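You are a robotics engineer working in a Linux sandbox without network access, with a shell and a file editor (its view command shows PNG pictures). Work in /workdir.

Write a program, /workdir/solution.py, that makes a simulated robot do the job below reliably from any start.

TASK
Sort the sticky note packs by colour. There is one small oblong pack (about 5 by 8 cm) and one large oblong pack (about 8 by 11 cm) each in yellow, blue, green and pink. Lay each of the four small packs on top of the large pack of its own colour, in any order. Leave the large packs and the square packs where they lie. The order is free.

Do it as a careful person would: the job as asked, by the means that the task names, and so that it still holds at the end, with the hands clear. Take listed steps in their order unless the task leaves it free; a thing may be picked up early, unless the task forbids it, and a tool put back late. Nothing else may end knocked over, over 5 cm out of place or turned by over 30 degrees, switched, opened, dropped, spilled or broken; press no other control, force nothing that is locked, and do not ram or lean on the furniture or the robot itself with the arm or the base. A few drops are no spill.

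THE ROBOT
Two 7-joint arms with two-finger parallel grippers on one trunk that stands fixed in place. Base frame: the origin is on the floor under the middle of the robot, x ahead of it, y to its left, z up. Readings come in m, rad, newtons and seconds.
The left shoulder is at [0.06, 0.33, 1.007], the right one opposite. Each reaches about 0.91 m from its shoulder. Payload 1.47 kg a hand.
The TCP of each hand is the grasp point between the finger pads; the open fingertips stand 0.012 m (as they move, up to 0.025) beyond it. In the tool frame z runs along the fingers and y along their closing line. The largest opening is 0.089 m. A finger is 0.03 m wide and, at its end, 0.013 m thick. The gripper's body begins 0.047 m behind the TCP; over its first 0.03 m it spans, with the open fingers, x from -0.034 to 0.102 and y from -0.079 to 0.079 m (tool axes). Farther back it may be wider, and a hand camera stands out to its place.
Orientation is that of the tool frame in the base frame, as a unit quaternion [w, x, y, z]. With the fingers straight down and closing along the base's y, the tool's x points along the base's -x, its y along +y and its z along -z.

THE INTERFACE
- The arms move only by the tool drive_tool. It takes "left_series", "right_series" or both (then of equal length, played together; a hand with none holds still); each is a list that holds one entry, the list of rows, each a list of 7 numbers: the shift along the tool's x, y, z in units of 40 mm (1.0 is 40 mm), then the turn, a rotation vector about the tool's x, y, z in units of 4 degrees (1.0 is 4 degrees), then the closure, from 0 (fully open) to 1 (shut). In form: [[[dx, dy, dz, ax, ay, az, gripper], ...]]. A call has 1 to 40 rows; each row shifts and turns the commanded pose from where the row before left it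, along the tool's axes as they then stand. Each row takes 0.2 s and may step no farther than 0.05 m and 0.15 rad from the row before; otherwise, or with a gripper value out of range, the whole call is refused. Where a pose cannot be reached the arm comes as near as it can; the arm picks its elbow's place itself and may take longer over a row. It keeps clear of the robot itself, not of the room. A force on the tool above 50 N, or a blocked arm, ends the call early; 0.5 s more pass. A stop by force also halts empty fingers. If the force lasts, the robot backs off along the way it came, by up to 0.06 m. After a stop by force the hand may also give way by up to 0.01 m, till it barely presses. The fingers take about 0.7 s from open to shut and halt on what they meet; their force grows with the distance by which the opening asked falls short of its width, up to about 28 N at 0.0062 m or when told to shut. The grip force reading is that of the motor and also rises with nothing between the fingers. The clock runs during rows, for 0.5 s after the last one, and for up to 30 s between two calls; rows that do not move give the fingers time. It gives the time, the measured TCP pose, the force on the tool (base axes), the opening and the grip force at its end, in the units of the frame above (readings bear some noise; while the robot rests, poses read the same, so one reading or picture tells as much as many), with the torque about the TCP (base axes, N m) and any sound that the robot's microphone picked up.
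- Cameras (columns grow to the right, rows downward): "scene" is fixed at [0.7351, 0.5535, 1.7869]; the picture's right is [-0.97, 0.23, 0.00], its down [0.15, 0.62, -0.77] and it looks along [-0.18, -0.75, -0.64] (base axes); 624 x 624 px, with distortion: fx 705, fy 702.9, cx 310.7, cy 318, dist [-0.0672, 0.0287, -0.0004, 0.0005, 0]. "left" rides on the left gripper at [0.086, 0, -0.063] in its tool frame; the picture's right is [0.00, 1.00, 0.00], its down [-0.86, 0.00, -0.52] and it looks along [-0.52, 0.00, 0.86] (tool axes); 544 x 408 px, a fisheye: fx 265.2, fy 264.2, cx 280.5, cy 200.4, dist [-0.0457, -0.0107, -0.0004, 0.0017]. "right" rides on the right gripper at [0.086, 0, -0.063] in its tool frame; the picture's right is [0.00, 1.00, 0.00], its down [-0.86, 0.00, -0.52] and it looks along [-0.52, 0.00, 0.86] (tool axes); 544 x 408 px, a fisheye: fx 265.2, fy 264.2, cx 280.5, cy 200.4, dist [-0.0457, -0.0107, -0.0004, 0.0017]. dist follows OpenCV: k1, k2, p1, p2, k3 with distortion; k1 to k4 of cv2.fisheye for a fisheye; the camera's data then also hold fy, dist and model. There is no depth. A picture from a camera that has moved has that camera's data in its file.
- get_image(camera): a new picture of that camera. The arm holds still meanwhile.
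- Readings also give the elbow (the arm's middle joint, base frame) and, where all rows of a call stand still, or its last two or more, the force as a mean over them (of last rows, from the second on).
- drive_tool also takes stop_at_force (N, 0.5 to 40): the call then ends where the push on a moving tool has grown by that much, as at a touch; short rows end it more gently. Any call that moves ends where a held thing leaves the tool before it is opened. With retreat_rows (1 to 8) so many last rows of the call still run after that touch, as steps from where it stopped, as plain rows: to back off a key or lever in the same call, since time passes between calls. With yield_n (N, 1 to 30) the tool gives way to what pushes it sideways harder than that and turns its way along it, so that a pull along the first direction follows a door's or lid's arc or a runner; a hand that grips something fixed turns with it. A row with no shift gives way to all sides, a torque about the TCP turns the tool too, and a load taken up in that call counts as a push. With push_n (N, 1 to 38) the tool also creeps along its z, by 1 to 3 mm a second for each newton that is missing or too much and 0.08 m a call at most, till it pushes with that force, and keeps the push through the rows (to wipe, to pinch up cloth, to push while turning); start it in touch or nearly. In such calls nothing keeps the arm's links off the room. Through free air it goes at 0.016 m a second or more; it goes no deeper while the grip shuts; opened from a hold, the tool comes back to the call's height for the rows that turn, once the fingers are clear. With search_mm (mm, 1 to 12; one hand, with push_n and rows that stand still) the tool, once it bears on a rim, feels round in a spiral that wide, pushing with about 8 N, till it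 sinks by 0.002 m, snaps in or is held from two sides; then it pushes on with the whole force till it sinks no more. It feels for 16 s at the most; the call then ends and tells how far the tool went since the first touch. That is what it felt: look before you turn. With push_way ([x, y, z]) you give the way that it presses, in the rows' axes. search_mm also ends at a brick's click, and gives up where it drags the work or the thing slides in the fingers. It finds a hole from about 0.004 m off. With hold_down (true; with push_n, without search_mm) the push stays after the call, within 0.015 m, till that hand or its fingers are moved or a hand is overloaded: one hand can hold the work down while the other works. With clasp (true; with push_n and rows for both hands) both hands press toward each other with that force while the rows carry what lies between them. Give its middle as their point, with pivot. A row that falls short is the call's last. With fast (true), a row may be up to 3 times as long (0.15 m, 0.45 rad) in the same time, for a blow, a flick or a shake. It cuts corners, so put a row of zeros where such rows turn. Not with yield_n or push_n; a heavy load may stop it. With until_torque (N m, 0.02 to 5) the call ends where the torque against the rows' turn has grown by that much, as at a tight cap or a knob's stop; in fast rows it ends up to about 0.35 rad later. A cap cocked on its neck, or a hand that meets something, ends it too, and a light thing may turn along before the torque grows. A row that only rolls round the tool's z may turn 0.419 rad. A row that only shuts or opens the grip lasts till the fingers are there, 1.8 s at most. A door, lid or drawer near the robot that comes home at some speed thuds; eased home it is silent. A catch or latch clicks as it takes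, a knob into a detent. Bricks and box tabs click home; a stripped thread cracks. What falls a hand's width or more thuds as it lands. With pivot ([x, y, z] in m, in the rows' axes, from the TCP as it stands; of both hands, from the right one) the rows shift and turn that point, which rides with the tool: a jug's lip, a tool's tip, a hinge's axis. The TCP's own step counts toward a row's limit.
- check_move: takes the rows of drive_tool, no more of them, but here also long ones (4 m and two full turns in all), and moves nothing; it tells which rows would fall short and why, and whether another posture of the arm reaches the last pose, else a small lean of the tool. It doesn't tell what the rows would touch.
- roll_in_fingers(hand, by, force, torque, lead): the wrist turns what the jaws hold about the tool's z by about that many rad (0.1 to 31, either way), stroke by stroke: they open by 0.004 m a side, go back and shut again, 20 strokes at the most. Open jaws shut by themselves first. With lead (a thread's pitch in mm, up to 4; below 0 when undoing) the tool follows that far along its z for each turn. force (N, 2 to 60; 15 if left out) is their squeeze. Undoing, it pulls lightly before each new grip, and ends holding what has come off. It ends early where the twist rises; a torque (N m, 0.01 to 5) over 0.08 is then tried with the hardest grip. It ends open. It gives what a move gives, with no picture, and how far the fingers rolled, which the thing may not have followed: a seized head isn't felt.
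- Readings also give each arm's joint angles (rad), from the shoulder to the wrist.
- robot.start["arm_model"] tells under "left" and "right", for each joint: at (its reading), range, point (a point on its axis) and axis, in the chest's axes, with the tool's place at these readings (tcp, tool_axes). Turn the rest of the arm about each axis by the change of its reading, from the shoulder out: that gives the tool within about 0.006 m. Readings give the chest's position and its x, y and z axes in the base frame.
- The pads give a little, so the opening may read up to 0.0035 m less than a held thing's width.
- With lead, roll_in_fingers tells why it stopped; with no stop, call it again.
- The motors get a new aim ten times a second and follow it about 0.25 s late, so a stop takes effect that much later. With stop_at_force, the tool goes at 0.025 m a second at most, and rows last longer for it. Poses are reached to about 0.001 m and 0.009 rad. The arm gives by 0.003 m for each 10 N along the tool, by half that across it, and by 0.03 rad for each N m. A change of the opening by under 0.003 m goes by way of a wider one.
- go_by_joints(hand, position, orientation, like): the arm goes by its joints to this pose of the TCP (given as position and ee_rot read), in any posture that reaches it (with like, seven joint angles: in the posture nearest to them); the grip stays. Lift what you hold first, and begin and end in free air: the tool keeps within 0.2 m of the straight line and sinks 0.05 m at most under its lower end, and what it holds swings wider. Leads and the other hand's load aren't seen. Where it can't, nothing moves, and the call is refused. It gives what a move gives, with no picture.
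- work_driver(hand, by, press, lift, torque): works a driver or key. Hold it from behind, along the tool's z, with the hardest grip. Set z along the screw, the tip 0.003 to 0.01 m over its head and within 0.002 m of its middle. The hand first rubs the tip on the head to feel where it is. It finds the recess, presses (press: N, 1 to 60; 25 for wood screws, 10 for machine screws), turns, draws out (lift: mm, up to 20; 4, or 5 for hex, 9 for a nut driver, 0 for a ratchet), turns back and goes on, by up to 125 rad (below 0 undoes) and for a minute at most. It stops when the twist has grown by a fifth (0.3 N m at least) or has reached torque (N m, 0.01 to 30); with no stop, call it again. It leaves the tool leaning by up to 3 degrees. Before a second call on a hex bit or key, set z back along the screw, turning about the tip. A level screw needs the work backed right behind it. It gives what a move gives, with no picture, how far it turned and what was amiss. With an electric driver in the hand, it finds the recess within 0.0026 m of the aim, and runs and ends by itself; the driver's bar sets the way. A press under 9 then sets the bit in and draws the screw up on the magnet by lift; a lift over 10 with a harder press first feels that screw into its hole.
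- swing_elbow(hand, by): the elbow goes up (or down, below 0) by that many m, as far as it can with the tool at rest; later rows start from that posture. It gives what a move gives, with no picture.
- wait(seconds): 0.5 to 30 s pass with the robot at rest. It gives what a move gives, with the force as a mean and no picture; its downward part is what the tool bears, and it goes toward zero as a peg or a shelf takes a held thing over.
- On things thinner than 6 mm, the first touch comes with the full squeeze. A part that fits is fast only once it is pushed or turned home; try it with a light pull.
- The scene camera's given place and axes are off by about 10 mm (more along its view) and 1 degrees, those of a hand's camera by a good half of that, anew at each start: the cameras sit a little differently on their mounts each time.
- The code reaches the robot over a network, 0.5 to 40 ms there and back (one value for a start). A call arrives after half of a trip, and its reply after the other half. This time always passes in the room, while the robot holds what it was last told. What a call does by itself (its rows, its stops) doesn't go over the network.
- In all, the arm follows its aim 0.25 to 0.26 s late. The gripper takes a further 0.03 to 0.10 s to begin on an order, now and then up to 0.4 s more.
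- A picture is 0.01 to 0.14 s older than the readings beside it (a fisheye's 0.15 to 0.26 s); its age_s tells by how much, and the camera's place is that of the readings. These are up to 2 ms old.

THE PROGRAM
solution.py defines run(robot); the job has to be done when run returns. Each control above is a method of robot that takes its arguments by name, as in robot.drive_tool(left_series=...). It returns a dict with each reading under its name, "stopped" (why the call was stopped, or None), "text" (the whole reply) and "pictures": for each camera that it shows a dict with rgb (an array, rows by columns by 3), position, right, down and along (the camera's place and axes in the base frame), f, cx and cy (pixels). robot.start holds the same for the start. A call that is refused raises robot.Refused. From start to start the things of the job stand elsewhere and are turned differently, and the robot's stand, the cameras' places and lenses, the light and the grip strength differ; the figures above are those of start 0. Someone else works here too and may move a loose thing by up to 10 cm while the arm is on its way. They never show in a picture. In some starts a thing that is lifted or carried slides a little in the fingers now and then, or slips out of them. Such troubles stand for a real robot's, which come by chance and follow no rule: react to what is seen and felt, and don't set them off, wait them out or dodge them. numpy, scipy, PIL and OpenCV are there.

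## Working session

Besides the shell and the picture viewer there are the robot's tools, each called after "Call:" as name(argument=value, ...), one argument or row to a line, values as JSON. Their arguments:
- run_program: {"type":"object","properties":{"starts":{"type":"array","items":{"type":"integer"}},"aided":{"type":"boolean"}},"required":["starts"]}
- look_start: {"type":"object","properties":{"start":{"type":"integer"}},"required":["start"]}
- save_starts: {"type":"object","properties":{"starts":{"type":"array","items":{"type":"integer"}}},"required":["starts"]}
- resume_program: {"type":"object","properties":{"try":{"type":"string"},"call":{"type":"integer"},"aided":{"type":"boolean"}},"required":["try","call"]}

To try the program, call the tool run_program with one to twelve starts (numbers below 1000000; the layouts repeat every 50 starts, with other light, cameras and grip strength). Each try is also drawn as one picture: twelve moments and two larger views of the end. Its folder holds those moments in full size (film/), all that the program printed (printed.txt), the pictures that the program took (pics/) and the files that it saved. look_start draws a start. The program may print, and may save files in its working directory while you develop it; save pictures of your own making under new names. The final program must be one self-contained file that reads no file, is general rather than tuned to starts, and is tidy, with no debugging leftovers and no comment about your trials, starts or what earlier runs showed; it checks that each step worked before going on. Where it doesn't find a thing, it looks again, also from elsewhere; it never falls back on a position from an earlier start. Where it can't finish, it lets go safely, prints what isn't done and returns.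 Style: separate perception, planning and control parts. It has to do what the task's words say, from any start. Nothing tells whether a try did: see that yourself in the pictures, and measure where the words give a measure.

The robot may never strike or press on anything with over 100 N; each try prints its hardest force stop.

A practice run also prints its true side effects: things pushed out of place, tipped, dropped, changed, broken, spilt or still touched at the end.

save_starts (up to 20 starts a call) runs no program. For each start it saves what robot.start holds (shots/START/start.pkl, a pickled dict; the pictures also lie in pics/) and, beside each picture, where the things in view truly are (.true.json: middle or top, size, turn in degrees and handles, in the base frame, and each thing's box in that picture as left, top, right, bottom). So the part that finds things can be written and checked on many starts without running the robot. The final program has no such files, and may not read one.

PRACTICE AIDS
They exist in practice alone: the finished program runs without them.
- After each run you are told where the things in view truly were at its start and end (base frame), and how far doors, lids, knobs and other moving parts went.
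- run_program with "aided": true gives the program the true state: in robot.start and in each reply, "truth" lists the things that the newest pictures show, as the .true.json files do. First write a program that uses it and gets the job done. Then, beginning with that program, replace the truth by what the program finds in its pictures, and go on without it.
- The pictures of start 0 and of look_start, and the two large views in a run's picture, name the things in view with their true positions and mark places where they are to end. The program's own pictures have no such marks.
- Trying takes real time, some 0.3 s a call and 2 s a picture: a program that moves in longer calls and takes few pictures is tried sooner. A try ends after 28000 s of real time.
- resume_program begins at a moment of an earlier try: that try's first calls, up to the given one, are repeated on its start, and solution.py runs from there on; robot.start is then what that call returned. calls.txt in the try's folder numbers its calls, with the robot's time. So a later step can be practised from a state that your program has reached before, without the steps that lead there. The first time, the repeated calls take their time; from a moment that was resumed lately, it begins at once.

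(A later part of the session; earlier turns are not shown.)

View /workdir/view/m0.png

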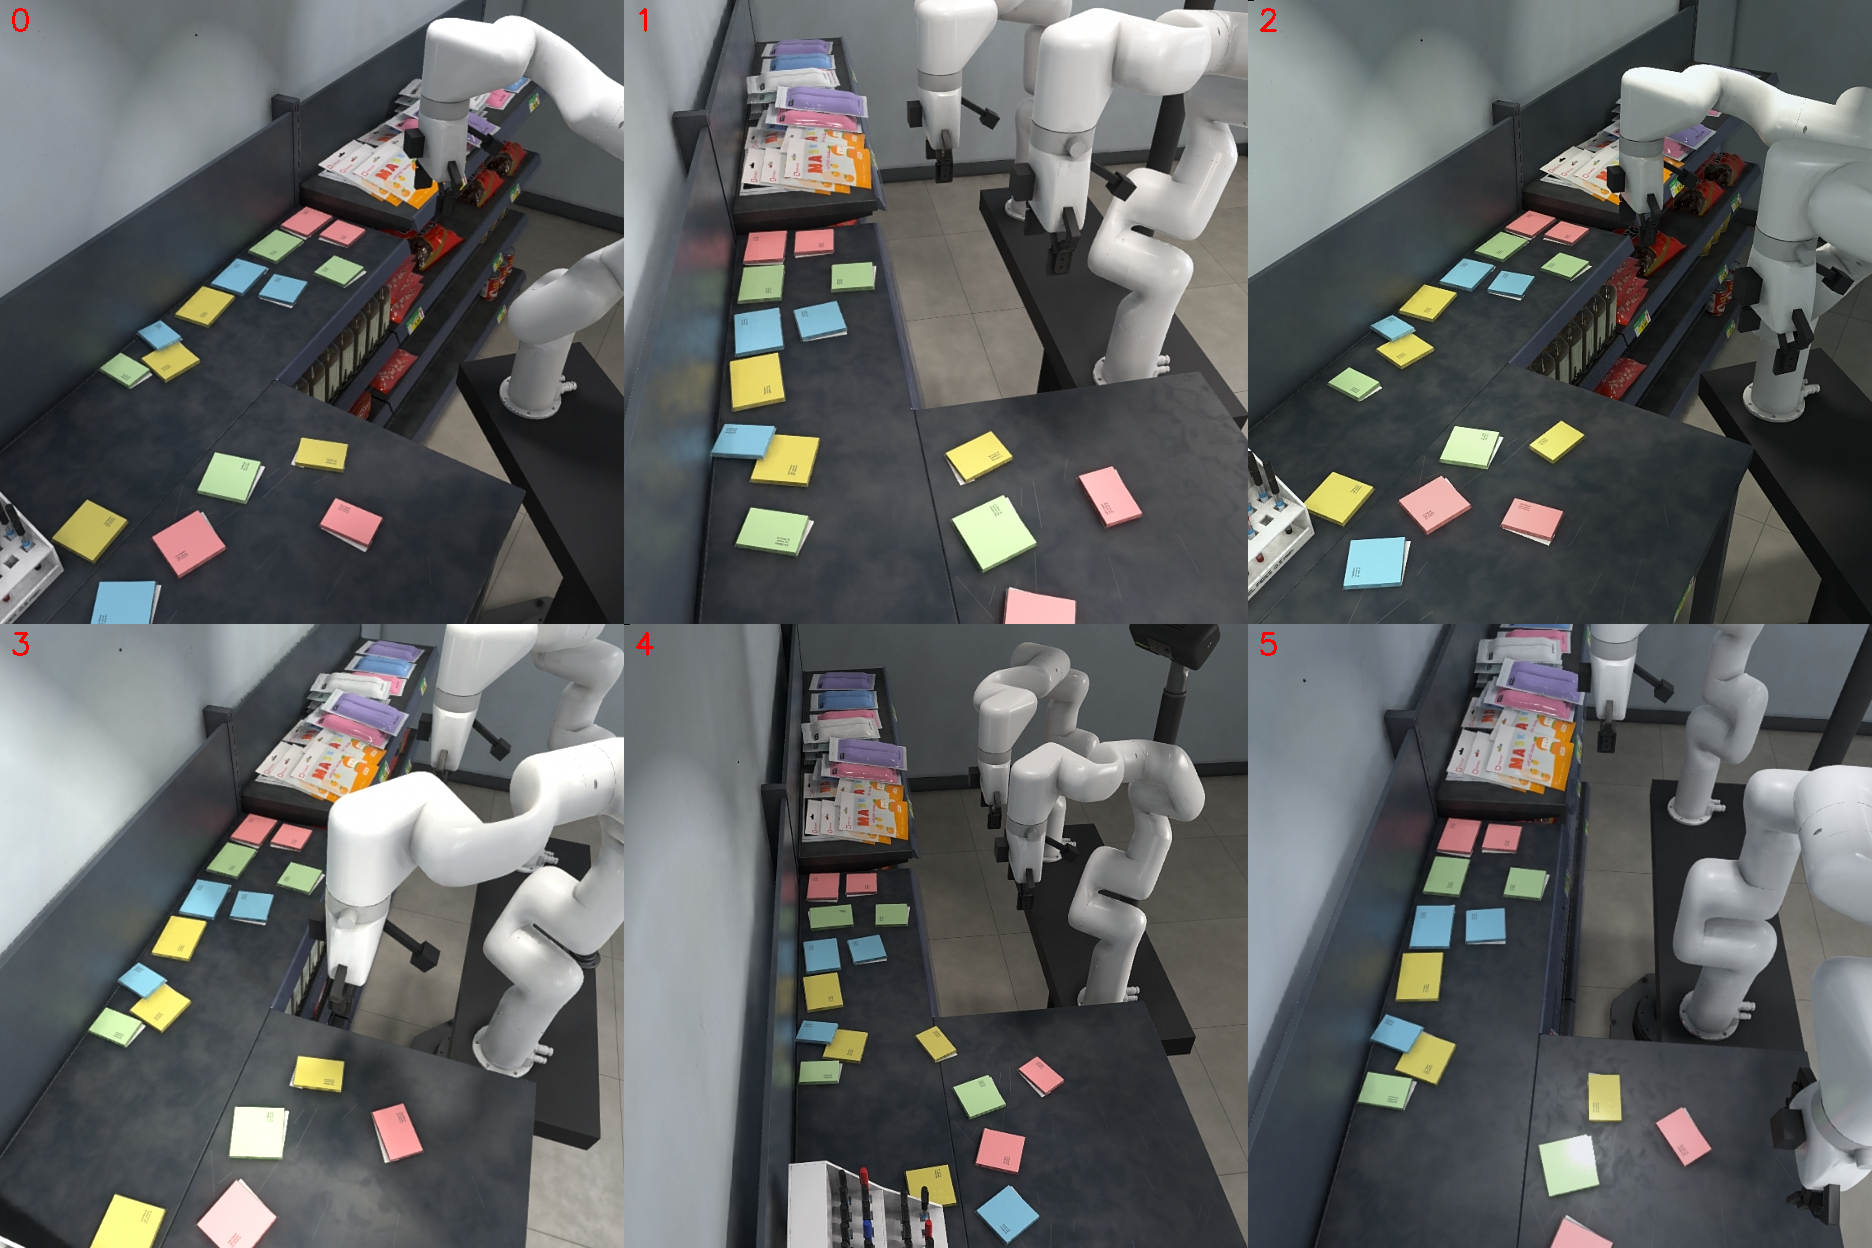

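View /workdir/view/m1.png

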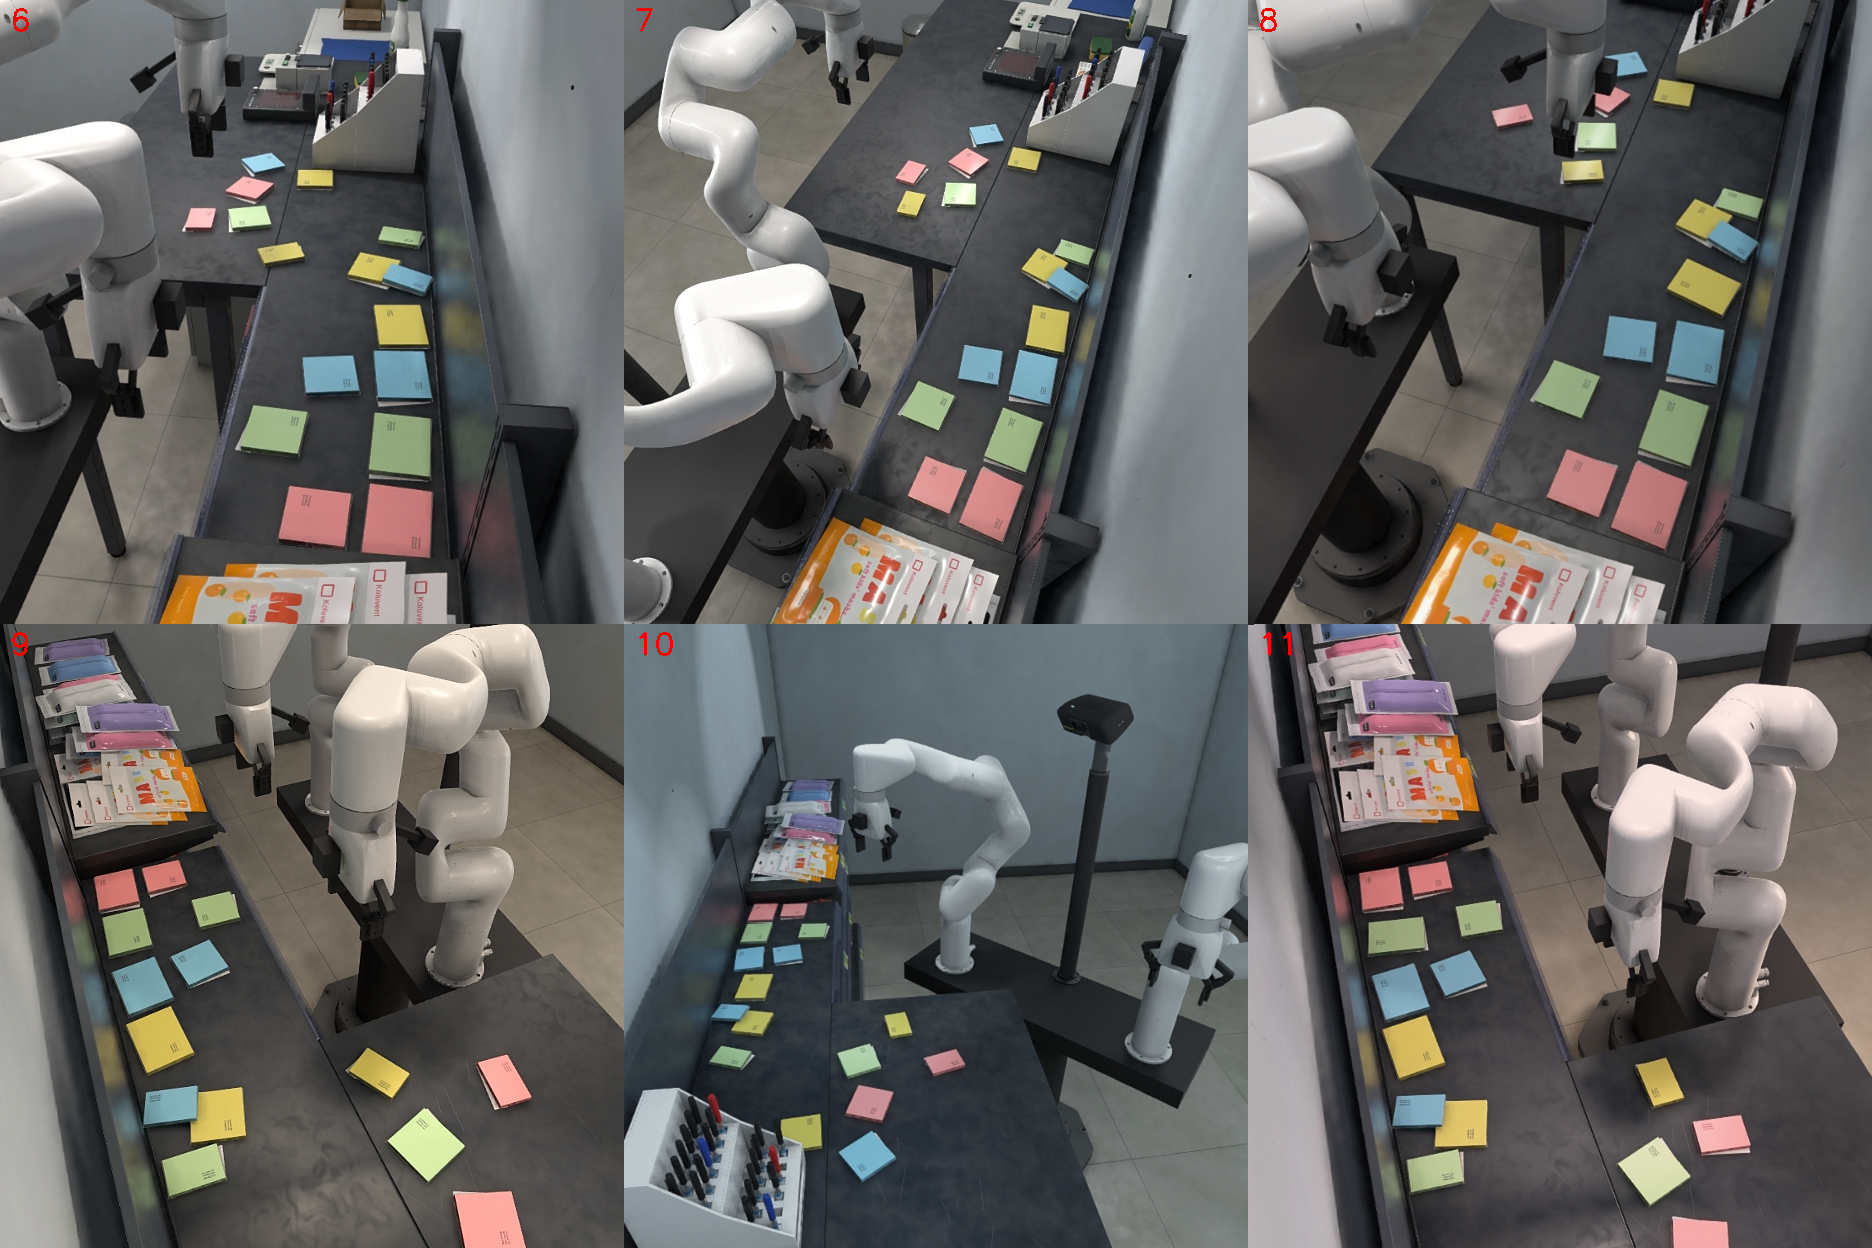

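```bash
cd /workdir; cat > common.py <<'E'
import json,pickle,numpy as np
def load(s): return pickle.load(open(f'/workdir/shots/{s}/start.pkl','rb'))
SZ={(0.109,0.079):'Lp',(0.108,0.079):'Lg',(0.111,0.079):'Lb',(0.104,0.079):'Ly',(0.079,0.059):'sp',(0.079,0.055):'sb'}
def truth(s):
    th={}
    for c in ['scene','left','right']:
        for t in json.load(open(f'/workdir/shots/{s}/pics/000_{c}.true.json'))['things']:
            th[(t['name'],tuple(t['centre']))]=t
    return list(th.values())
E
python3 - <<'E'
from common import *
for s in range(30):
    T=truth(s); d=load(s)
    b=[t for t in T if t['size'][:2]==[0.079,0.055]][0]
    ang=round((b['yaw']+18)/45)*45
    c,sn=np.cos(np.radians(ang)),np.sin(np.radians(ang))
    R=np.array([[c,-sn],[sn,c]])
    o=np.array(b['centre'][:2])-R@np.array([0.749,0.516])
    f=lambda p:R.T@(np.array(p[:2])-o)
    out=f"{s} a{ang} rob{f([0,0]).round(2)} "
    for t in sorted(T,key=lambda t:(t['name'],t['size'])):
        if t['name'][:5] in('small','large'):
            n=SZ.get(tuple(t['size'][:2]),'s?')
            p=f(t['centre']);y=(t['yaw']-ang+90)%180-90
            std={'Lp':(.732,.019),'Lg':(.736,.138),'Lb':(.738,.272),'Ly':(.737,.393),'sb':(.749,.516)}
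            if n in std and np.hypot(*(p-std[n]))<.004: continue
            out+=f"{n}({p[0]:.3f},{p[1]:.3f},{y:.0f},t{t['tilt']}) "
    print(out)
E
python3 - <<'E'
import cv2
from common import *
a=load(1)['pictures']['scene']['rgb'][200:620,40:340,::-1]
b=load(6)['pictures']['scene']['rgb'][200:620,300:600,::-1]
cv2.imwrite('/workdir/view/z.png',cv2.resize(np.hstack([a,b]),None,fx=2.5,fy=2.5,interpolation=cv2.INTER_CUBIC))
E
```

```text
0 a-45 rob[-0.15  0.3 ] sp(0.239,0.685,4,t0) s?(0.344,0.597,21,t0) s?(0.743,0.617,-4,t0) 
1 a0 rob[0. 0.] sp(0.275,0.687,-83,t0) s?(0.434,0.595,20,t0) s?(0.707,0.662,-19,t0) 
2 a-45 rob[-0.2   0.35] Ly(0.745,0.406,-83,t2) sp(0.277,0.793,9,t0) s?(0.321,0.631,76,t0) s?(0.707,0.677,-5,t0) 
3 a0 rob[0. 0.] sp(0.243,0.644,-56,t0) s?(0.385,0.588,11,t0) s?(0.743,0.617,-4,t0) 
4 a0 rob[0. 0.] Lg(0.716,0.141,2,t0) sp(0.312,0.674,-58,t0) s?(0.507,0.570,-65,t0) s?(0.743,0.617,-4,t0) 
5 a0 rob[0.1 0. ] sp(0.263,0.652,-56,t0) s?(0.389,0.597,-87,t0) s?(0.743,0.617,-4,t0) 
6 a0 rob[0.05 0.  ] sp(0.342,0.695,-85,t0) s?(0.523,0.585,23,t0) s?(0.742,0.667,-10,t0) 
7 a0 rob[0.1 0. ] sp(0.297,0.744,86,t0) s?(0.338,0.640,-86,t0) s?(0.743,0.617,-4,t0) 
8 a0 rob[0.05 0.  ] Ly(0.723,0.406,-14,t0) sp(0.254,0.717,36,t0) s?(0.442,0.604,23,t0) s?(0.743,0.617,-4,t0) 
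9 a0 rob[0.05 0.  ] sp(0.284,0.671,82,t0) s?(0.448,0.582,-61,t0) s?(0.743,0.617,-4,t0) 
10 a-45 rob[-0.15  0.3 ] Ly(0.707,0.409,84,t0) sp(0.253,0.735,14,t0) s?(0.345,0.599,-82,t0) s?(0.722,0.669,-20,t0) 
11 a0 rob[0.05 0.  ] Lg(0.721,0.146,-9,t0) sp(0.322,0.689,-9,t0) s?(0.376,0.571,89,t0) s?(0.743,0.617,-4,t0) 
12 a0 rob[0.1 0. ] sp(0.300,0.727,-6,t0) s?(0.477,0.595,-52,t0) s?(0.743,0.617,-4,t0) 
13 a0 rob[0.05 0.  ] sp(0.315,0.660,-69,t0) s?(0.514,0.603,-23,t0) s?(0.743,0.617,-4,t0) 
14 a0 rob[-0.15  0.2 ] Lg(0.711,0.147,2,t0) sp(0.312,0.652,-86,t0) s?(0.493,0.593,-55,t0) s?(0.743,0.617,-4,t0) 
15 a0 rob[0.05 0.  ] sp(0.342,0.695,-85,t0) s?(0.531,0.584,35,t0) s?(0.742,0.676,-46,t1) 
16 a0 rob[0.05 0.  ] Ly(0.718,0.409,13,t0) sp(0.310,0.677,-81,t0) s?(0.431,0.570,-84,t0) s?(0.743,0.617,-4,t0) 
17 a-45 rob[-0.15  0.2 ] Ly(0.715,0.399,-14,t0) sp(0.309,0.700,-6,t0) s?(0.376,0.566,-85,t0) s?(0.712,0.662,-18,t0) 
18 a0 rob[0. 0.] sp(0.320,0.676,-85,t0) s?(0.469,0.588,62,t0) s?(0.716,0.648,-2,t0) 
19 a0 rob[0.05 0.  ] Ly(0.719,0.395,3,t0) sp(0.314,0.654,-76,t0) s?(0.449,0.593,27,t0) s?(0.743,0.617,-4,t0) 
20 a0 rob[0.1 0. ] sp(0.305,0.688,72,t0) s?(0.511,0.580,41,t0) s?(0.743,0.617,-4,t0) 
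21 a0 rob[0.1 0. ] sp(0.316,0.713,62,t0) s?(0.466,0.595,85,t0) s?(0.731,0.662,-37,t0) 
22 a0 rob[0.1 0. ] Lg(0.722,0.145,-18,t0) sp(0.275,0.682,-74,t0) s?(0.385,0.602,19,t0) s?(0.743,0.617,-4,t0) 
23 a0 rob[0. 0.] sp(0.225,0.696,-90,t0) s?(0.361,0.593,67,t0) s?(0.743,0.617,-4,t0) 
24 a0 rob[0.1 0. ] sp(0.255,0.712,-10,t0) s?(0.380,0.580,-25,t0) s?(0.743,0.617,-4,t0) 
25 a-90 rob[0. 0.] Lg(0.710,0.142,10,t0) sp(0.275,0.730,-24,t0) s?(0.459,0.600,-23,t0) s?(0.711,0.663,-90,t0) 
26 a-45 rob[-0.15  0.3 ] sp(0.285,0.790,69,t0) s?(0.304,0.591,-35,t0) s?(0.738,0.674,-77,t0) 
27 a0 rob[0.05 0.  ] sp(0.267,0.722,71,t0) s?(0.318,0.616,22,t0) s?(0.741,0.673,65,t0) 
28 a0 rob[0.05 0.  ] sp(0.314,0.706,82,t0) s?(0.500,0.589,-4,t0) s?(0.737,0.671,-50,t0) 
29 a-45 rob[-0.2   0.35] sp(0.275,0.780,-29,t0) s?(0.293,0.590,61,t0) s?(0.743,0.617,-4,t0) 
```

View /workdir/view/z.png

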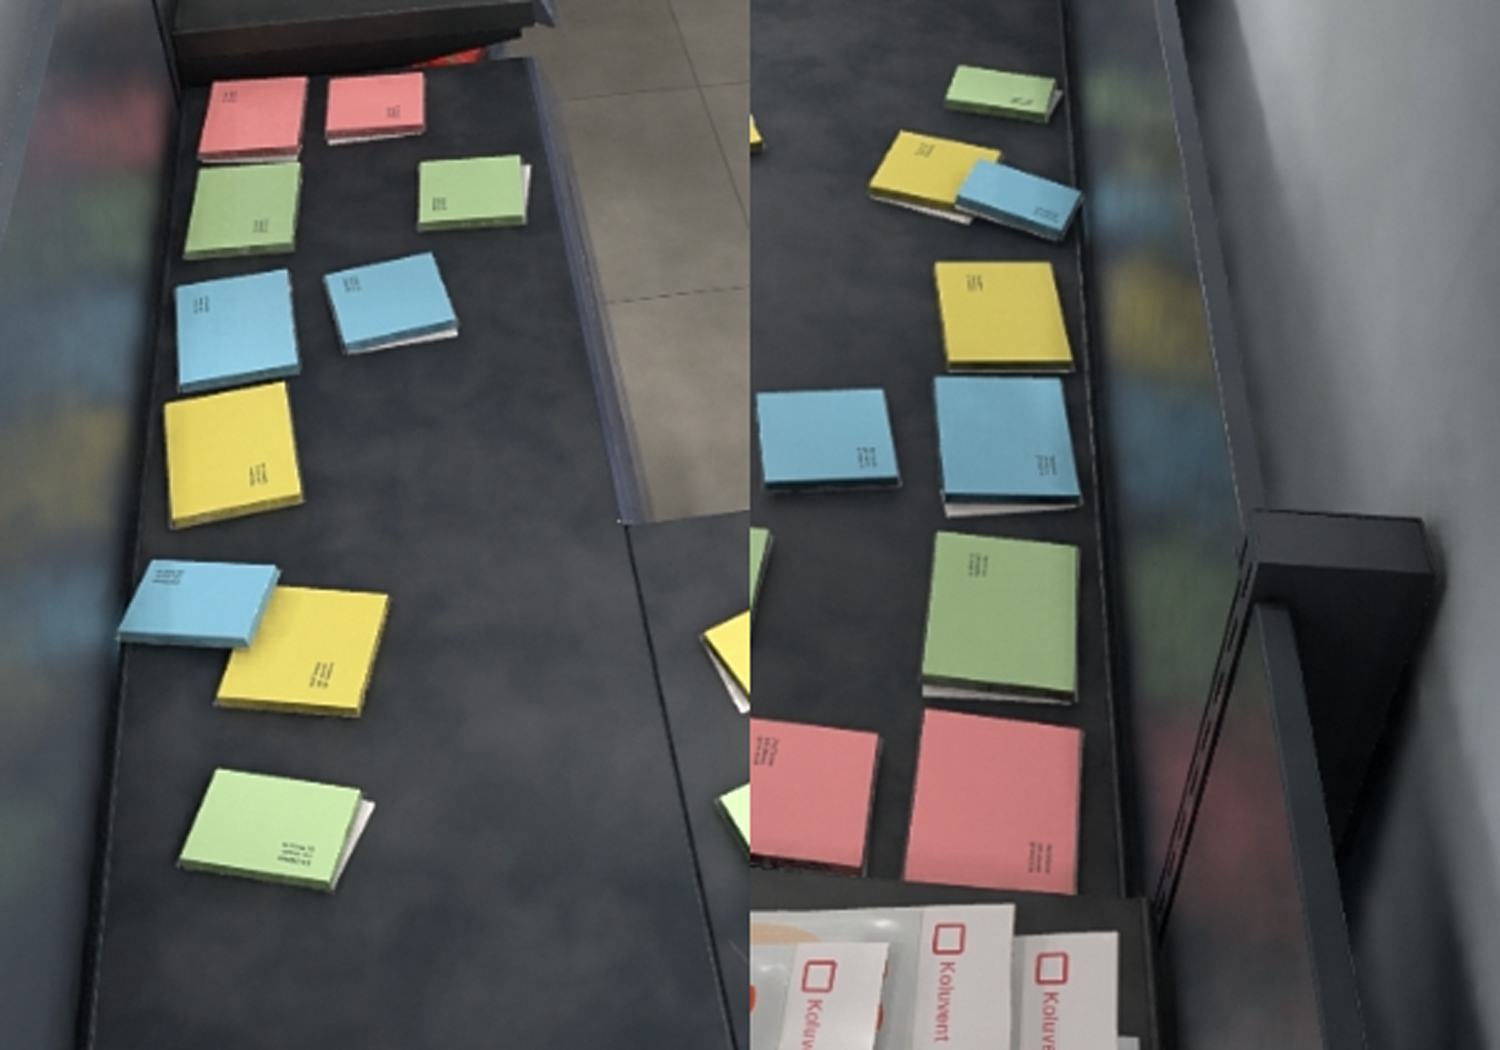

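```bash
cd /workdir; cat >> common.py <<'E'
import cv2
from scipy.optimize import least_squares
from scipy.spatial.transform import Rotation as Rot
def camR(p): 
    R=np.array([p['right'],p['down'],p['along']]).T; u,_,v=np.linalg.svd(R); return u@v
def proj(p,X,R=None,t=None):
    R=camR(p) if R is None else R; t=np.array(p['position']) if t is None else t
    c=(np.atleast_2d(X)-t)@R; d=p['dist']
    if p['model']=='fisheye':
        r=np.hypot(c[:,0],c[:,1]); th=np.arctan2(r,c[:,2]); td=th*(1+d[0]*th**2+d[1]*th**4+d[2]*th**6+d[3]*th**8)
        x=c[:,0]/r*td;y=c[:,1]/r*td
    else:
        a=c[:,0]/c[:,2];b=c[:,1]/c[:,2];r2=a*a+b*b;k=1+d[0]*r2+d[1]*r2**2+d[4]*r2**3
        x=a*k+2*d[2]*a*b+d[3]*(r2+2*a*a);y=b*k+d[2]*(r2+2*b*b)+2*d[3]*a*b
    return np.c_[x*p['f']+p['cx'],y*p['fy']+p['cy']]
def corners(t):
    a=np.radians(t['yaw']);R=Rot.from_euler('z',a).as_matrix()
    s=np.array([[i,j,k] for i in(-1,1) for j in(-1,1) for k in(-1,1)])*np.array(t['size'])/2
    return s@R.T+t['centre']
def calib(s,cam='scene'):
    p=load(s)['pictures'][cam];T=[t for t in json.load(open(f'/workdir/shots/{s}/pics/000_{cam}.true.json'))['things'] if 'sticky' in t['name'] and t['tilt']==0 and min(t['box'])>0 and max(t['box'])<623]
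    R0=camR(p);t0=np.array(p['position'])
    def res(x):
        R=Rot.from_rotvec(x[:3]).as_matrix()@R0;o=[]
        for t in T:
            u=proj(p,corners(t),R,t0+x[3:]);o+=list(np.r_[u.min(0),u.max(0)]-t['box'])
        return np.r_[o,x[:3]/.02*.3,x[3:]/.015*.3]
    r=least_squares(res,np.zeros(6),loss='soft_l1')
    return p,Rot.from_rotvec(r.x[:3]).as_matrix()@R0,t0+r.x[3:],r
def shelf(s):
    T=truth(s);b=[t for t in T if t['size'][:2]==[0.079,0.055]][0]
    ang=round((b['yaw']+18)/45)*45
    R=Rot.from_euler('z',ang,degrees=True).as_matrix()
    o=np.r_[b['centre'][:2],0]-R@np.array([0.749,0.516,0])
    return R,o
E
python3 - <<'E'
from common import *
for s in [1,3,6,7,9,14]:
    p,R,t,r=calib(s); print(s,np.degrees(r.x[:3]).round(2),r.x[3:].round(4),np.std(r.fun).round(2))
print([ (t['name'][:5],t['centre'],t['yaw']) for t in truth(14) if t['name'][:2] in('sm','la')])
ims=[]
for s in [3,7,14]:
    p,R,t,r=calib(s);Rs,o=shelf(s)
    im=cv2.resize(cv2.convertScaleAbs(p['rgb'][:,:,::-1],alpha=1.6),None,fx=1,fy=1)
    def line(a,b,c):
        X=np.linspace(a,b,30)@Rs.T+o
        for u in proj(p,X,R,t): cv2.circle(im,(int(round(u[0])),int(round(u[1]))),1,c,-1)
    line([.795,-.04,.92],[.795,.9,.92],(0,0,255))
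    line([.795,-.04,1.1],[.795,.9,1.1],(0,255,0))
    line([.49,-.04,.92],[.49,.9,.92],(0,0,255))
    line([.49,-.045,.92],[.795,-.045,.92],(0,255,255))
    line([.49,-.045,.97],[.795,-.045,.97],(255,255,0))
    line([.1,.5,.92],[.5,.5,.92],(255,0,255))
    ims.append(im)
cv2.imwrite('view/z.png',np.hstack(ims))
E
```

```text
1 [ 0.2   0.81 -0.15] [0.0063 0.0017 0.0147] 1.27
3 [ 0.36 -0.11 -0.73] [-0.0072 -0.0093 -0.0004] 1.15
6 [ 0.32 -0.29 -0.51] [ 0.0018 -0.0135  0.0095] 2.0
7 [-0.9   0.68  0.15] [0.0041 0.0049 0.0121] 1.31
9 [ 0.68  0.23 -0.22] [-0.0034 -0.015   0.0094] 1.65
14 [-0.19 -0.07  0.11] [ 0.0063 -0.0032 -0.0001] 1.34
[('small', [0.643, 0.393, 0.925], 125.0), ('large', [0.887, 0.194, 0.925], -84.0), ('small', [0.899, 0.316, 0.933], -18.0), ('large', [0.888, 0.072, 0.925], -85.0), ('small', [0.893, 0.417, 0.925], -4.0), ('large', [0.861, -0.053, 0.925], 2.0), ('small', [0.462, 0.452, 0.925], 94.0), ('large', [0.882, -0.181, 0.925], -94.0)]
```

View /workdir/view/z.png

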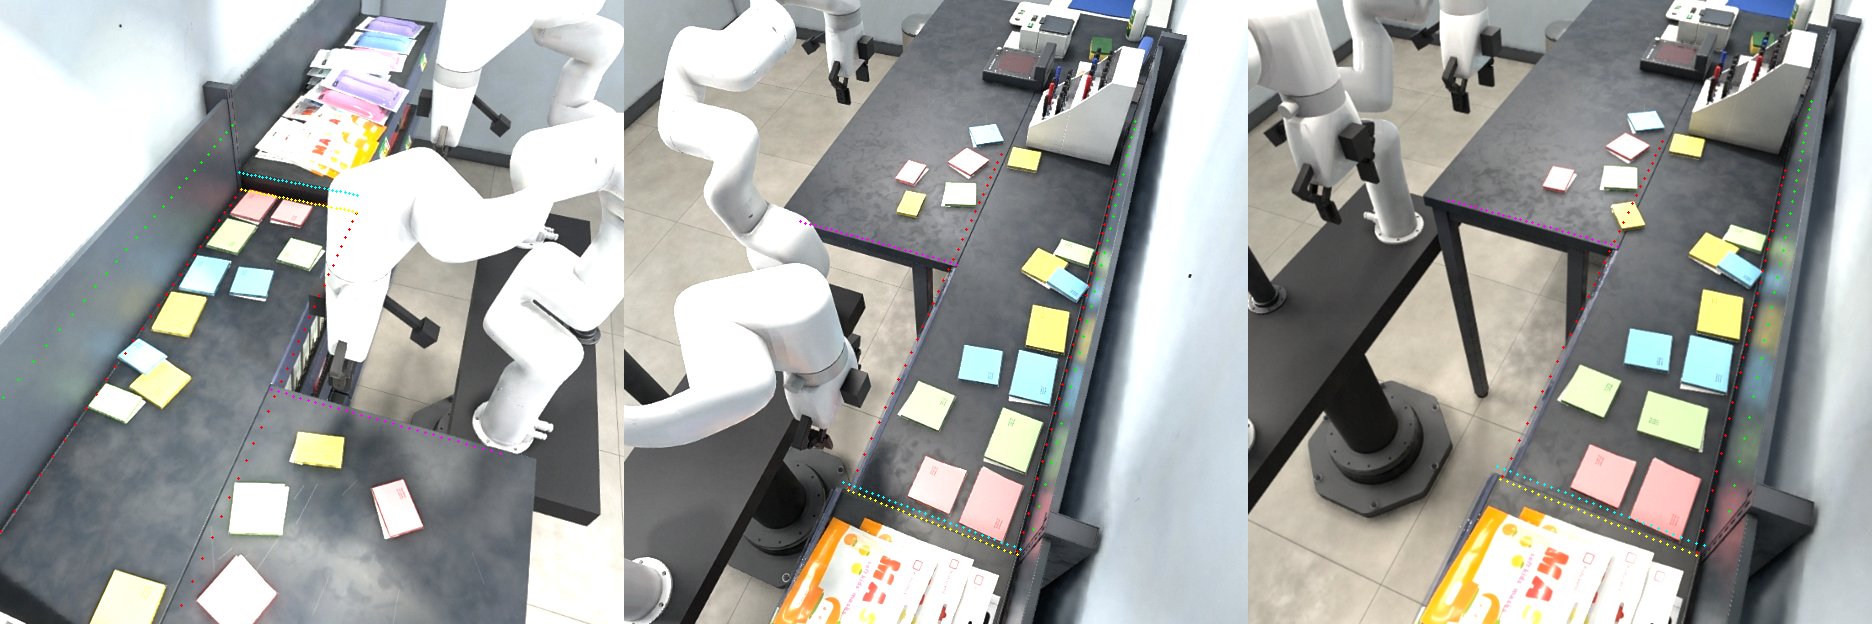

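```bash
cd /workdir; cat > explib.py <<'E'
import numpy as np, pickle, os, time
from scipy.spatial.transform import Rotation as Rot
def quatR(q): return Rot.from_quat([q[1],q[2],q[3],q[0]]).as_matrix()
def down(yaw,lean=0):
    # tool x points along heading yaw (deg); lean>0 raises the camera side
    return Rot.from_euler('z',yaw,degrees=True).as_matrix()@np.diag([1.,-1,-1])@Rot.from_euler('y',lean,degrees=True).as_matrix()
class X:
    def __init__(s,robot): s.r=robot; s.last=robot.start; s.g={'left':0,'right':0}; s.log=[]
    def pose(s,h): return np.array(s.last[h+'_position']),quatR(s.last[h+'_ee_rot'])
    def rows(s,h,p,R,g,step=.04,ang=.12):
        p0,R0=s.pose(h); rv=Rot.from_matrix(R0.T@R).as_rotvec()
        n=int(max(1,np.ceil(np.linalg.norm(p-p0)/step),np.ceil(np.linalg.norm(rv)/ang)))
        out=[]
        for i in range(n):
            Ri=R0@Rot.from_rotvec(rv*i/n).as_matrix()
            out.append([*(Ri.T@(p-p0)/n/.04),*(np.degrees(rv/n)/4),g])
        return [[float(v) for v in r] for r in out]
    def go(s,h,p,R=None,g=None,step=.04,**kw):
        if g is not None: s.g[h]=g
        if R is None: R=s.pose(h)[1]
        p=np.array(p,float)
        rows=s.rows(h,p,R,s.g[h],step)
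        t=time.time()
        for i in range(0,len(rows),40):
            s.last=s.r.drive_tool(**{h+'_series':[rows[i:i+40]]},**kw)
        q,Q=s.pose(h)
        print('go',h,p.round(4),'err',((q-p)*1000).round(1),np.degrees(Rot.from_matrix(R.T@Q).as_rotvec()).round(2),'stop',s.last['stopped'],'F',s.last[h+'_ft_force'],'open',s.last[h+'_opening'],s.last[h+'_gripper_force'],'t',s.last['time_s'],list(s.last.get('pictures',{})),round(time.time()-t,1))
        return s.last
    def pic(s,c,tag=''):
        r=s.r.get_image(camera=c); s.log.append((tag,c,r)); return r
    def save(s,n='log.pkl'): pickle.dump(s.log,open(n,'wb'))
E
cat explib.py > solution.py; cat >> solution.py <<'E'
def run(robot):
    x=X(robot); print(os.getcwd(), [m for m in dir(robot) if m[0]!='_'])
    r=x.go('left',[0.40,0.55,1.10],down(180)); print(r['text']); print(r.keys())
    r=x.pic('left','a'); print(r['text'], r.keys())
    print(robot.check_move(left_series=[[[-12,0,3,0,0,0,0]]]))
    x.go('left',[0.40,0.58,1.05],down(90)); x.pic('left','b')
    x.go('left',[0.40,0.60,1.05],down(0)); x.pic('left','c'); x.pic('scene','c')
    x.go('left',[0.57,0.50,1.0],down(0))
    for g in [0,0.2,0.4,0.7,1.0]:
        x.go('left',[0.57,0.50,0.952],down(0),g=g)
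        x.go('left',[0.57,0.50,0.952],down(0),g=g)
        r=x.go('left',[0.57,0.50,0.92],down(0),step=0.002,stop_at_force=3)
        if g==0: print(r['text'])
        x.pic('left',f'touch{g}')
    x.go('left',[0.57,0.50,1.0],down(0))
    for lean in [20,40]:
        x.go('left',[0.57,0.50,0.97],down(0,lean),g=0.35)
        x.go('left',[0.57,0.50,0.96],down(0,lean))
        x.go('left',[0.57,0.50,0.92],down(0,lean),step=0.002,stop_at_force=3)
        x.pic('left',f'lean{lean}'); x.pic('scene',f'lean{lean}')
    x.go('left',[0.45,0.35,1.15],down(0),g=0)
    # look at the left gripper with the right camera
    x.go('right',[0.42,0.12,1.25],down(90,59)); x.pic('right','side'); x.pic('scene','side')
    x.go('left',[0.45,0.35,1.15],down(90)); x.pic('right','side90');x.pic('scene','side')
    x.go('left',[0.45,0.35,1.15],down(180)); x.pic('right','side180');x.pic('scene','side')
    x.save()
E
```

```text
(no output)
```

Call:
run_program(
  starts=[1],
  aided=true,
)

```text
start 1: the program ran to its end; ended at 51 s after 50 calls; force stops 0; side effects: none; picture: runs/003_start1/film.png
truly, at the start (base frame, m): small sticky note pack middle [0.434, 0.595, 0.925], turned 20.0 degrees; large sticky note pack middle [0.737, 0.393, 0.925], turned -84.0 degrees; small sticky note pack middle [0.749, 0.516, 0.933], turned -18.0 degrees; large sticky note pack middle [0.738, 0.272, 0.925], turned -86.0 degrees; small sticky note pack middle [0.707, 0.662, 0.925], turned -19.0 degrees; large sticky note pack middle [0.736, 0.138, 0.925], turned -93.0 degrees; small sticky note pack middle [0.275, 0.687, 0.925], turned -83.0 degrees; large sticky note pack middle [0.732, 0.019, 0.925], turned -94.0 degrees; square sticky note pack middle [0.565,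 0.149, 0.925], turned -94.0 degrees; square sticky note pack middle [0.635, 0.019, 0.925], turned -93.0 degrees; face mask pouch middle [0.586, -0.188, 1.003], turned -94.0 degrees; face mask pouch middle [0.637, -0.171, 0.998], turned -92.0 degrees; square sticky note pack middle [0.633, 0.267, 0.925], turned -81.0 degrees; face mask pouch middle [0.676, -0.178, 0.996], turned -93.0 degrees; square sticky note pack middle [0.438, 0.709, 0.925], turned -73.0 degrees; face mask pouch middle [0.592, -0.296, 1.001], turned -98.0 degrees
truly, at the end (base frame, m): small sticky note pack middle [0.434, 0.595, 0.925], turned 20.0 degrees; large sticky note pack middle [0.737, 0.393, 0.925], turned -84.0 degrees; small sticky note pack middle [0.749, 0.516, 0.933], turned -18.0 degrees; large sticky note pack middle [0.738, 0.272, 0.925], turned -86.0 degrees; small sticky note pack middle [0.707, 0.662, 0.925], turned -19.0 degrees; large sticky note pack middle [0.736, 0.138, 0.925], turned -93.0 degrees; small sticky note pack middle [0.275, 0.687, 0.925], turned -83.0 degrees; large sticky note pack middle [0.732, 0.019, 0.925], turned -94.0 degrees; square sticky note pack middle [0.633, 0.267, 0.925], turned -81.0 degrees; square sticky note pack middle [0.565, 0.149, 0.925], turned -94.0 degrees; square sticky note pack middle [0.691, 0.55, 0.925], turned -105.0 degrees; square sticky note pack middle [0.635, 0.019, 0.925], turned -93.0 degrees; square sticky note pack middle [0.438, 0.709, 0.925], turned -73.0 degrees; face mask pouch middle [0.586, -0.188, 1.003], turned -94.0 degrees; face mask pouch middle [0.637, -0.171, 0.998], turned -92.0 degrees
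0.0267 0.1 t 23.9 [] 0.6
go left [0.57 0.5  0.92] err [ 0.9 -1.3 25. ] [ 0.   -0.11  0.  ] stop stopped in row 6 (left hand): the force on the tool changed by as much as was asked; the commanded pose now lies on the row's line, as far along as the tool got F [0.7, -0.3, 0.2] open 0.0267 0.0 t 25.7 [] 1.3
go left [0.57  0.5   0.952] err [-0.7 -0.1 -0.9] [0. 0. 0.] stop None F [0.5, 0.5, 0.2] open 0.0 23.3 t 26.9 [] 1.1
go left [0.57  0.5   0.952] err [ 0.1 -0.4  0.4] [0. 0. 0.] stop None F [-0.4, -0.6, 0.9] open 0.0 23.0 t 27.6 [] 0.7
go left [0.57 0.5  0.92] err [-0.1  0.8 24.4] [ 0.   -0.11  0.  ] stop stopped in row 7 (left hand): the force on the tool changed by as much as was asked; the commanded pose now lies on the row's line, as far along as the tool got F [-0.2, -0.1, 1.0] open 0.0 23.0 t 29.5 [] 1.9
go left [0.57 0.5  1.  ] err [-0.1  0.2  0.2] [0.11 0.23 0.11] stop None F [0.4, -0.4, -1.7] open 0.0 22.7 t 30.4 [] 0.9
go left [0.57 0.5  0.97] err [ 0.4 -1.1  0.2] [-0.26  0.15 -0.51] stop None F [-0.3, 0.2, 0.7] open 0.0586 0.0 t 31.5 [] 1.0
go left [0.57 0.5  0.96] err [ 0.6  0.7 -1.2] [0.09 0.15 0.13] stop None F [-0.3, 0.7, 0.1] open 0.0579 0.0 t 32.2 [] 1.4
go left [0.57 0.5  0.92] err [-0.3  1.1 25.2] [ 0.21 -0.3   0.15] stop stopped in row 9 (left hand): the force on the tool changed by as much as was asked; the commanded pose now lies on the row's line, as far along as the tool got F [-0.5, 0.1, 0.5] open 0.0583 0.1 t 34.5 [] 1.5
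go left [0.57 0.5  0.97] err [-1.5  0.8  0.7] [-0.07  0.13 -0.15] stop None F [0.4, 0.2, -0.6] open 0.0583 0.0 t 35.7 [] 0.9
go left [0.57 0.5  0.96] err [-0.1  0.1  0.7] [ 0.04  0.13 -0.11] stop None F [0.1, 1.0, 0.0] open 0.0583 0.2 t 36.4 [] 0.7
go left [0.57 0.5  0.92] err [ 1.  -0.5 25.9] [ 0.04 -0.01 -0.11] stop stopped in row 9 (left hand): the force on the tool changed by as much as was asked; the commanded pose now lies on the row's line, as far along as the tool got F [-0.7, -0.6, -0.1] open 0.0583 0.1 t 38.7 [] 1.6
go left [0.45 0.35 1.15] err [-0.4 -0.3 -0.4] [0.57 0.23 0.23] stop None F [0.7, -0.1, 0.5] open 0.0889 0.1 t 41.0 [] 1.5
go right [0.42 0.12 1.25] err [-0.3 -0.6 -0.3] [ 0.05 -0.14  0.4 ] stop None F [0.2, -0.3, 0.2] open 0.0888 0.0 t 44.7 [] 2.3
go left [0.45 0.35 1.15] err [-0.1 -1.2 -1.2] [ 0.32 -0.32 -0.16] stop None F [1.0, 0.2, -0.1] open 0.0889 0.0 t 48.1 [] 2.2
go left [0.45 0.35 1.15] err [-0.7  0.8  1.9] [-0.46  0.   -0.  ] stop None F [-0.6, 0.4, -0.2] open 0.0889 0.1 t 51.4 [] 2.3
```

```bash
cd /workdir; ls runs/003_start1 runs/003_start1/pics | head -30 | tr '\n' ' '; grep -v "^right_\|^chest" runs/003_start1/printed.txt | cut -c1-260 | head -75 | sed 's/stopped in row.*tool got/TOUCH/'
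```

```text
runs/003_start1: calls.txt film film.png log.pkl pics printed.txt solution.py  runs/003_start1/pics: 000_left.json 000_left.png 000_right.json 000_right.png 000_scene.json 000_scene.png 002_left.json 002_left.png 005_left.json 005_left.png 008_left.json 008_left.png 009_scene.json 009_scene.png 015_left.json 015_left.png 019_left.json 019_left.png 024_left.json 024_left.png /workdir/runs/003_start1 ['Refused', 'start']
go left [0.4  0.55 1.1 ] err [-1.4  0.8 -0.4] [ 0.11  0.11 -0.  ] stop None F [0.1, -0.8, 0.2] open 0.0886 0.1 t 1.4 [] 1.4
time_s: 1.4
left_position: [0.3986, 0.5508, 1.0996]
left_ee_rot: [-0.001, 0.0, 1.0, -0.001]
left_ft_force: [0.1, -0.8, 0.2]
left_torque: [-0.03, 0.02, -0.02]
left_opening: 0.0886
left_gripper_force: 0.1
left_joint angles: [-0.761, -0.246, 0.155, 1.915, 0.038, 1.473, 2.527]
left_elbow: [0.049, 0.3108, 1.3059]
left joints allow a turn about the tool's z of: [5.76, -0.524]
dict_keys(['stopped', 'text', 'time_s', 'left_position', 'left_ee_rot', 'left_ft_force', 'left_torque', 'left_opening', 'left_gripper_force', 'left_joint angles', 'left_elbow', 'right_position', 'right_ee_rot', 'right_ft_force', 'right_torque', 'right_opening'
taken dict_keys(['stopped', 'text', 'taken', 'truth', 'pictures'])
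{'stopped': None, 'text': 'left hand would fall short: row 1 (row 1: the arm is stretched; short by 0.197 m and 0.0 rad; no clear posture reaches the last pose from here)', 'left hand would fall short': 'row 1 (row 1: the arm is stretched; short by 0.197 m and
go left [0.4  0.58 1.05] err [ 0.9 -0.9  0.4] [-0.   -0.16 -0.16] stop None F [-0.4, -0.1, -0.3] open 0.0886 0.0 t 4.7 [] 2.6
go left [0.4  0.6  1.05] err [ 1.3 -0.1  2.1] [0.23 0.11 0.11] stop None F [-0.4, 0.4, 0.6] open 0.0886 0.0 t 8.0 [] 2.4
go left [0.57 0.5  1.  ] err [-0.2  1.5 -0.4] [0.23 0.   0.11] stop None F [0.7, 0.2, 0.3] open 0.0886 0.0 t 9.8 [] 1.5
go left [0.57  0.5   0.952] err [ 0.4 -1.9 -0.1] [0.23 0.   0.11] stop None F [0.1, 0.2, 0.3] open 0.0886 0.0 t 10.7 [] 0.8
go left [0.57  0.5   0.952] err [-0.4  2.1 -1.3] [-0.34 -0.11  0.11] stop None F [0.4, 0.1, 0.0] open 0.0886 0.0 t 11.4 [] 0.8
go left [0.57 0.5  0.92] err [-1.1  0.2 12.6] [-0.34  0.   -0.34] stop TOUCH F [0.1, -0.5, 0.9] open 0.0
time_s: 14.3
left_position: [0.5689, 0.5002, 0.9326]
left_ee_rot: [0.003, 1.0, 0.003, 0.0]
left_ft_force: [0.1, -0.5, 0.9]
left_torque: [0.02, 0.0, -0.01]
left_opening: 0.0886
left_gripper_force: 0.0
left_joint angles: [-0.318, 0.253, -0.009, 1.824, 0.007, 1.066, -0.323]
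left_elbow: [0.1785, 0.3674, 1.279]
left joints allow a turn about the tool's z of: [2.793, -3.491]
TOUCH
go left [0.57  0.5   0.952] err [-0.6 -2.5 -0.7] [0.23 0.   0.11] stop None F [0.5, -0.4, -0.2] open 0.0712 0.0 t 15.0 [] 0.9
go left [0.57  0.5   0.952] err [0.6 0.7 0.4] [-0.11  0.    0.11] stop None F [0.8, -0.6, -0.1] open 0.0712 0.0 t 15.8 [] 0.7
go left [0.57 0.5  0.92] err [ 1.   2.5 18.3] [0.   0.11 0.  ] stop TOUCH F [0.0, 0.1, 1.4] open 0.0712 
go left [0.57  0.5   0.952] err [-0.8 -0.9  1.2] [0. 0. 0.] stop None F [0.1, -0.3, -0.5] open 0.0527 0.1 t 19.6 [] 1.0
go left [0.57  0.5   0.952] err [ 0.   0.3 -1.2] [ 0.   -0.11  0.  ] stop None F [0.4, -0.2, -0.2] open 0.0527 0.1 t 20.3 [] 1.3
go left [0.57 0.5  0.92] err [-1.1  0.6 22.3] [0. 0. 0.] stop TOUCH F [0.0, 0.0, 0.6] open 0.0527 0.0 t 2
go left [0.57  0.5   0.952] err [ 1.4  0.3 -0.4] [0. 0. 0.] stop None F [-0.9, -0.7, 0.3] open 0.0267 0.0 t 23.2 [] 0.9
go left [0.57  0.5   0.952] err [ 0.7 -0.2  0.6] [0. 0. 0.] stop None F [-1.0, -1.0, 0.0] open 0.0267 0.1 t 23.9 [] 0.6
go left [0.57 0.5  0.92] err [ 0.9 -1.3 25. ] [ 0.   -0.11  0.  ] stop TOUCH F [0.7, -0.3, 0.2] open 0.02
go left [0.57  0.5   0.952] err [-0.7 -0.1 -0.9] [0. 0. 0.] stop None F [0.5, 0.5, 0.2] open 0.0 23.3 t 26.9 [] 1.1
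go left [0.57  0.5   0.952] err [ 0.1 -0.4  0.4] [0. 0. 0.] stop None F [-0.4, -0.6, 0.9] open 0.0 23.0 t 27.6 [] 0.7
go left [0.57 0.5  0.92] err [-0.1  0.8 24.4] [ 0.   -0.11  0.  ] stop TOUCH F [-0.2, -0.1, 1.0] open 0.0
go left [0.57 0.5  1.  ] err [-0.1  0.2  0.2] [0.11 0.23 0.11] stop None F [0.4, -0.4, -1.7] open 0.0 22.7 t 30.4 [] 0.9
go left [0.57 0.5  0.97] err [ 0.4 -1.1  0.2] [-0.26  0.15 -0.51] stop None F [-0.3, 0.2, 0.7] open 0.0586 0.0 t 31.5 [] 1.0
go left [0.57 0.5  0.96] err [ 0.6  0.7 -1.2] [0.09 0.15 0.13] stop None F [-0.3, 0.7, 0.1] open 0.0579 0.0 t 32.2 [] 1.4
go left [0.57 0.5  0.92] err [-0.3  1.1 25.2] [ 0.21 -0.3   0.15] stop TOUCH F [-0.5, 0.1, 0.5] open 0.05
go left [0.57 0.5  0.97] err [-1.5  0.8  0.7] [-0.07  0.13 -0.15] stop None F [0.4, 0.2, -0.6] open 0.0583 0.0 t 35.7 [] 0.9
go left [0.57 0.5  0.96] err [-0.1  0.1  0.7] [ 0.04  0.13 -0.11] stop None F [0.1, 1.0, 0.0] open 0.0583 0.2 t 36.4 [] 0.7
go left [0.57 0.5  0.92] err [ 1.  -0.5 25.9] [ 0.04 -0.01 -0.11] stop TOUCH F [-0.7, -0.6, -0.1] open 0.
go left [0.45 0.35 1.15] err [-0.4 -0.3 -0.4] [0.57 0.23 0.23] stop None F [0.7, -0.1, 0.5] open 0.0889 0.1 t 41.0 [] 1.5
go right [0.42 0.12 1.25] err [-0.3 -0.6 -0.3] [ 0.05 -0.14  0.4 ] stop None F [0.2, -0.3, 0.2] open 0.0888 0.0 t 44.7 [] 2.3
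go left [0.45 0.35 1.15] err [-0.1 -1.2 -1.2] [ 0.32 -0.32 -0.16] stop None F [1.0, 0.2, -0.1] open 0.0889 0.0 t 48.1 [] 2.2
go left [0.45 0.35 1.15] err [-0.7  0.8  1.9] [-0.46  0.   -0.  ] stop None F [-0.6, 0.4, -0.2] open 0.0889 0.1 t 51.4 [] 2.3
```

```bash
cd /workdir; python3 - <<'E'
from common import *
L=pickle.load(open('runs/003_start1/log.pkl','rb'))
print([(i,t,c) for i,(t,c,r) in enumerate(L)])
g=lambda i:L[i][2]['pictures'][L[i][1]]['rgb'][:,:,::-1]
cv2.imwrite('view/z.png',np.vstack([np.hstack([g(1),g(2),g(6)]),np.hstack([g(13),g(15),g(17)])]))
print(L[2][2]['truth'][:2])
E
```

```text
[(0, 'a', 'left'), (1, 'b', 'left'), (2, 'c', 'left'), (3, 'c', 'scene'), (4, 'touch0', 'left'), (5, 'touch0.2', 'left'), (6, 'touch0.4', 'left'), (7, 'touch0.7', 'left'), (8, 'touch1.0', 'left'), (9, 'lean20', 'left'), (10, 'lean20', 'scene'), (11, 'lean40', 'left'), (12, 'lean40', 'scene'), (13, 'side', 'right'), (14, 'side', 'scene'), (15, 'side90', 'right'), (16, 'side', 'scene'), (17, 'side180', 'right'), (18, 'side', 'scene')]
[{'name': 'small sticky note pack', 'centre': [0.434, 0.595, 0.925], 'size': [0.084, 0.054, 0.01], 'yaw': 20.0, 'tilt': 0, 'foot_top_z': [0.92, 0.93]}, {'name': 'large sticky note pack', 'centre': [0.737, 0.393, 0.925], 'size': [0.104, 0.079, 0.01], 'yaw': -84.0, 'tilt': 0, 'foot_top_z': [0.92, 0.93]}]
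```

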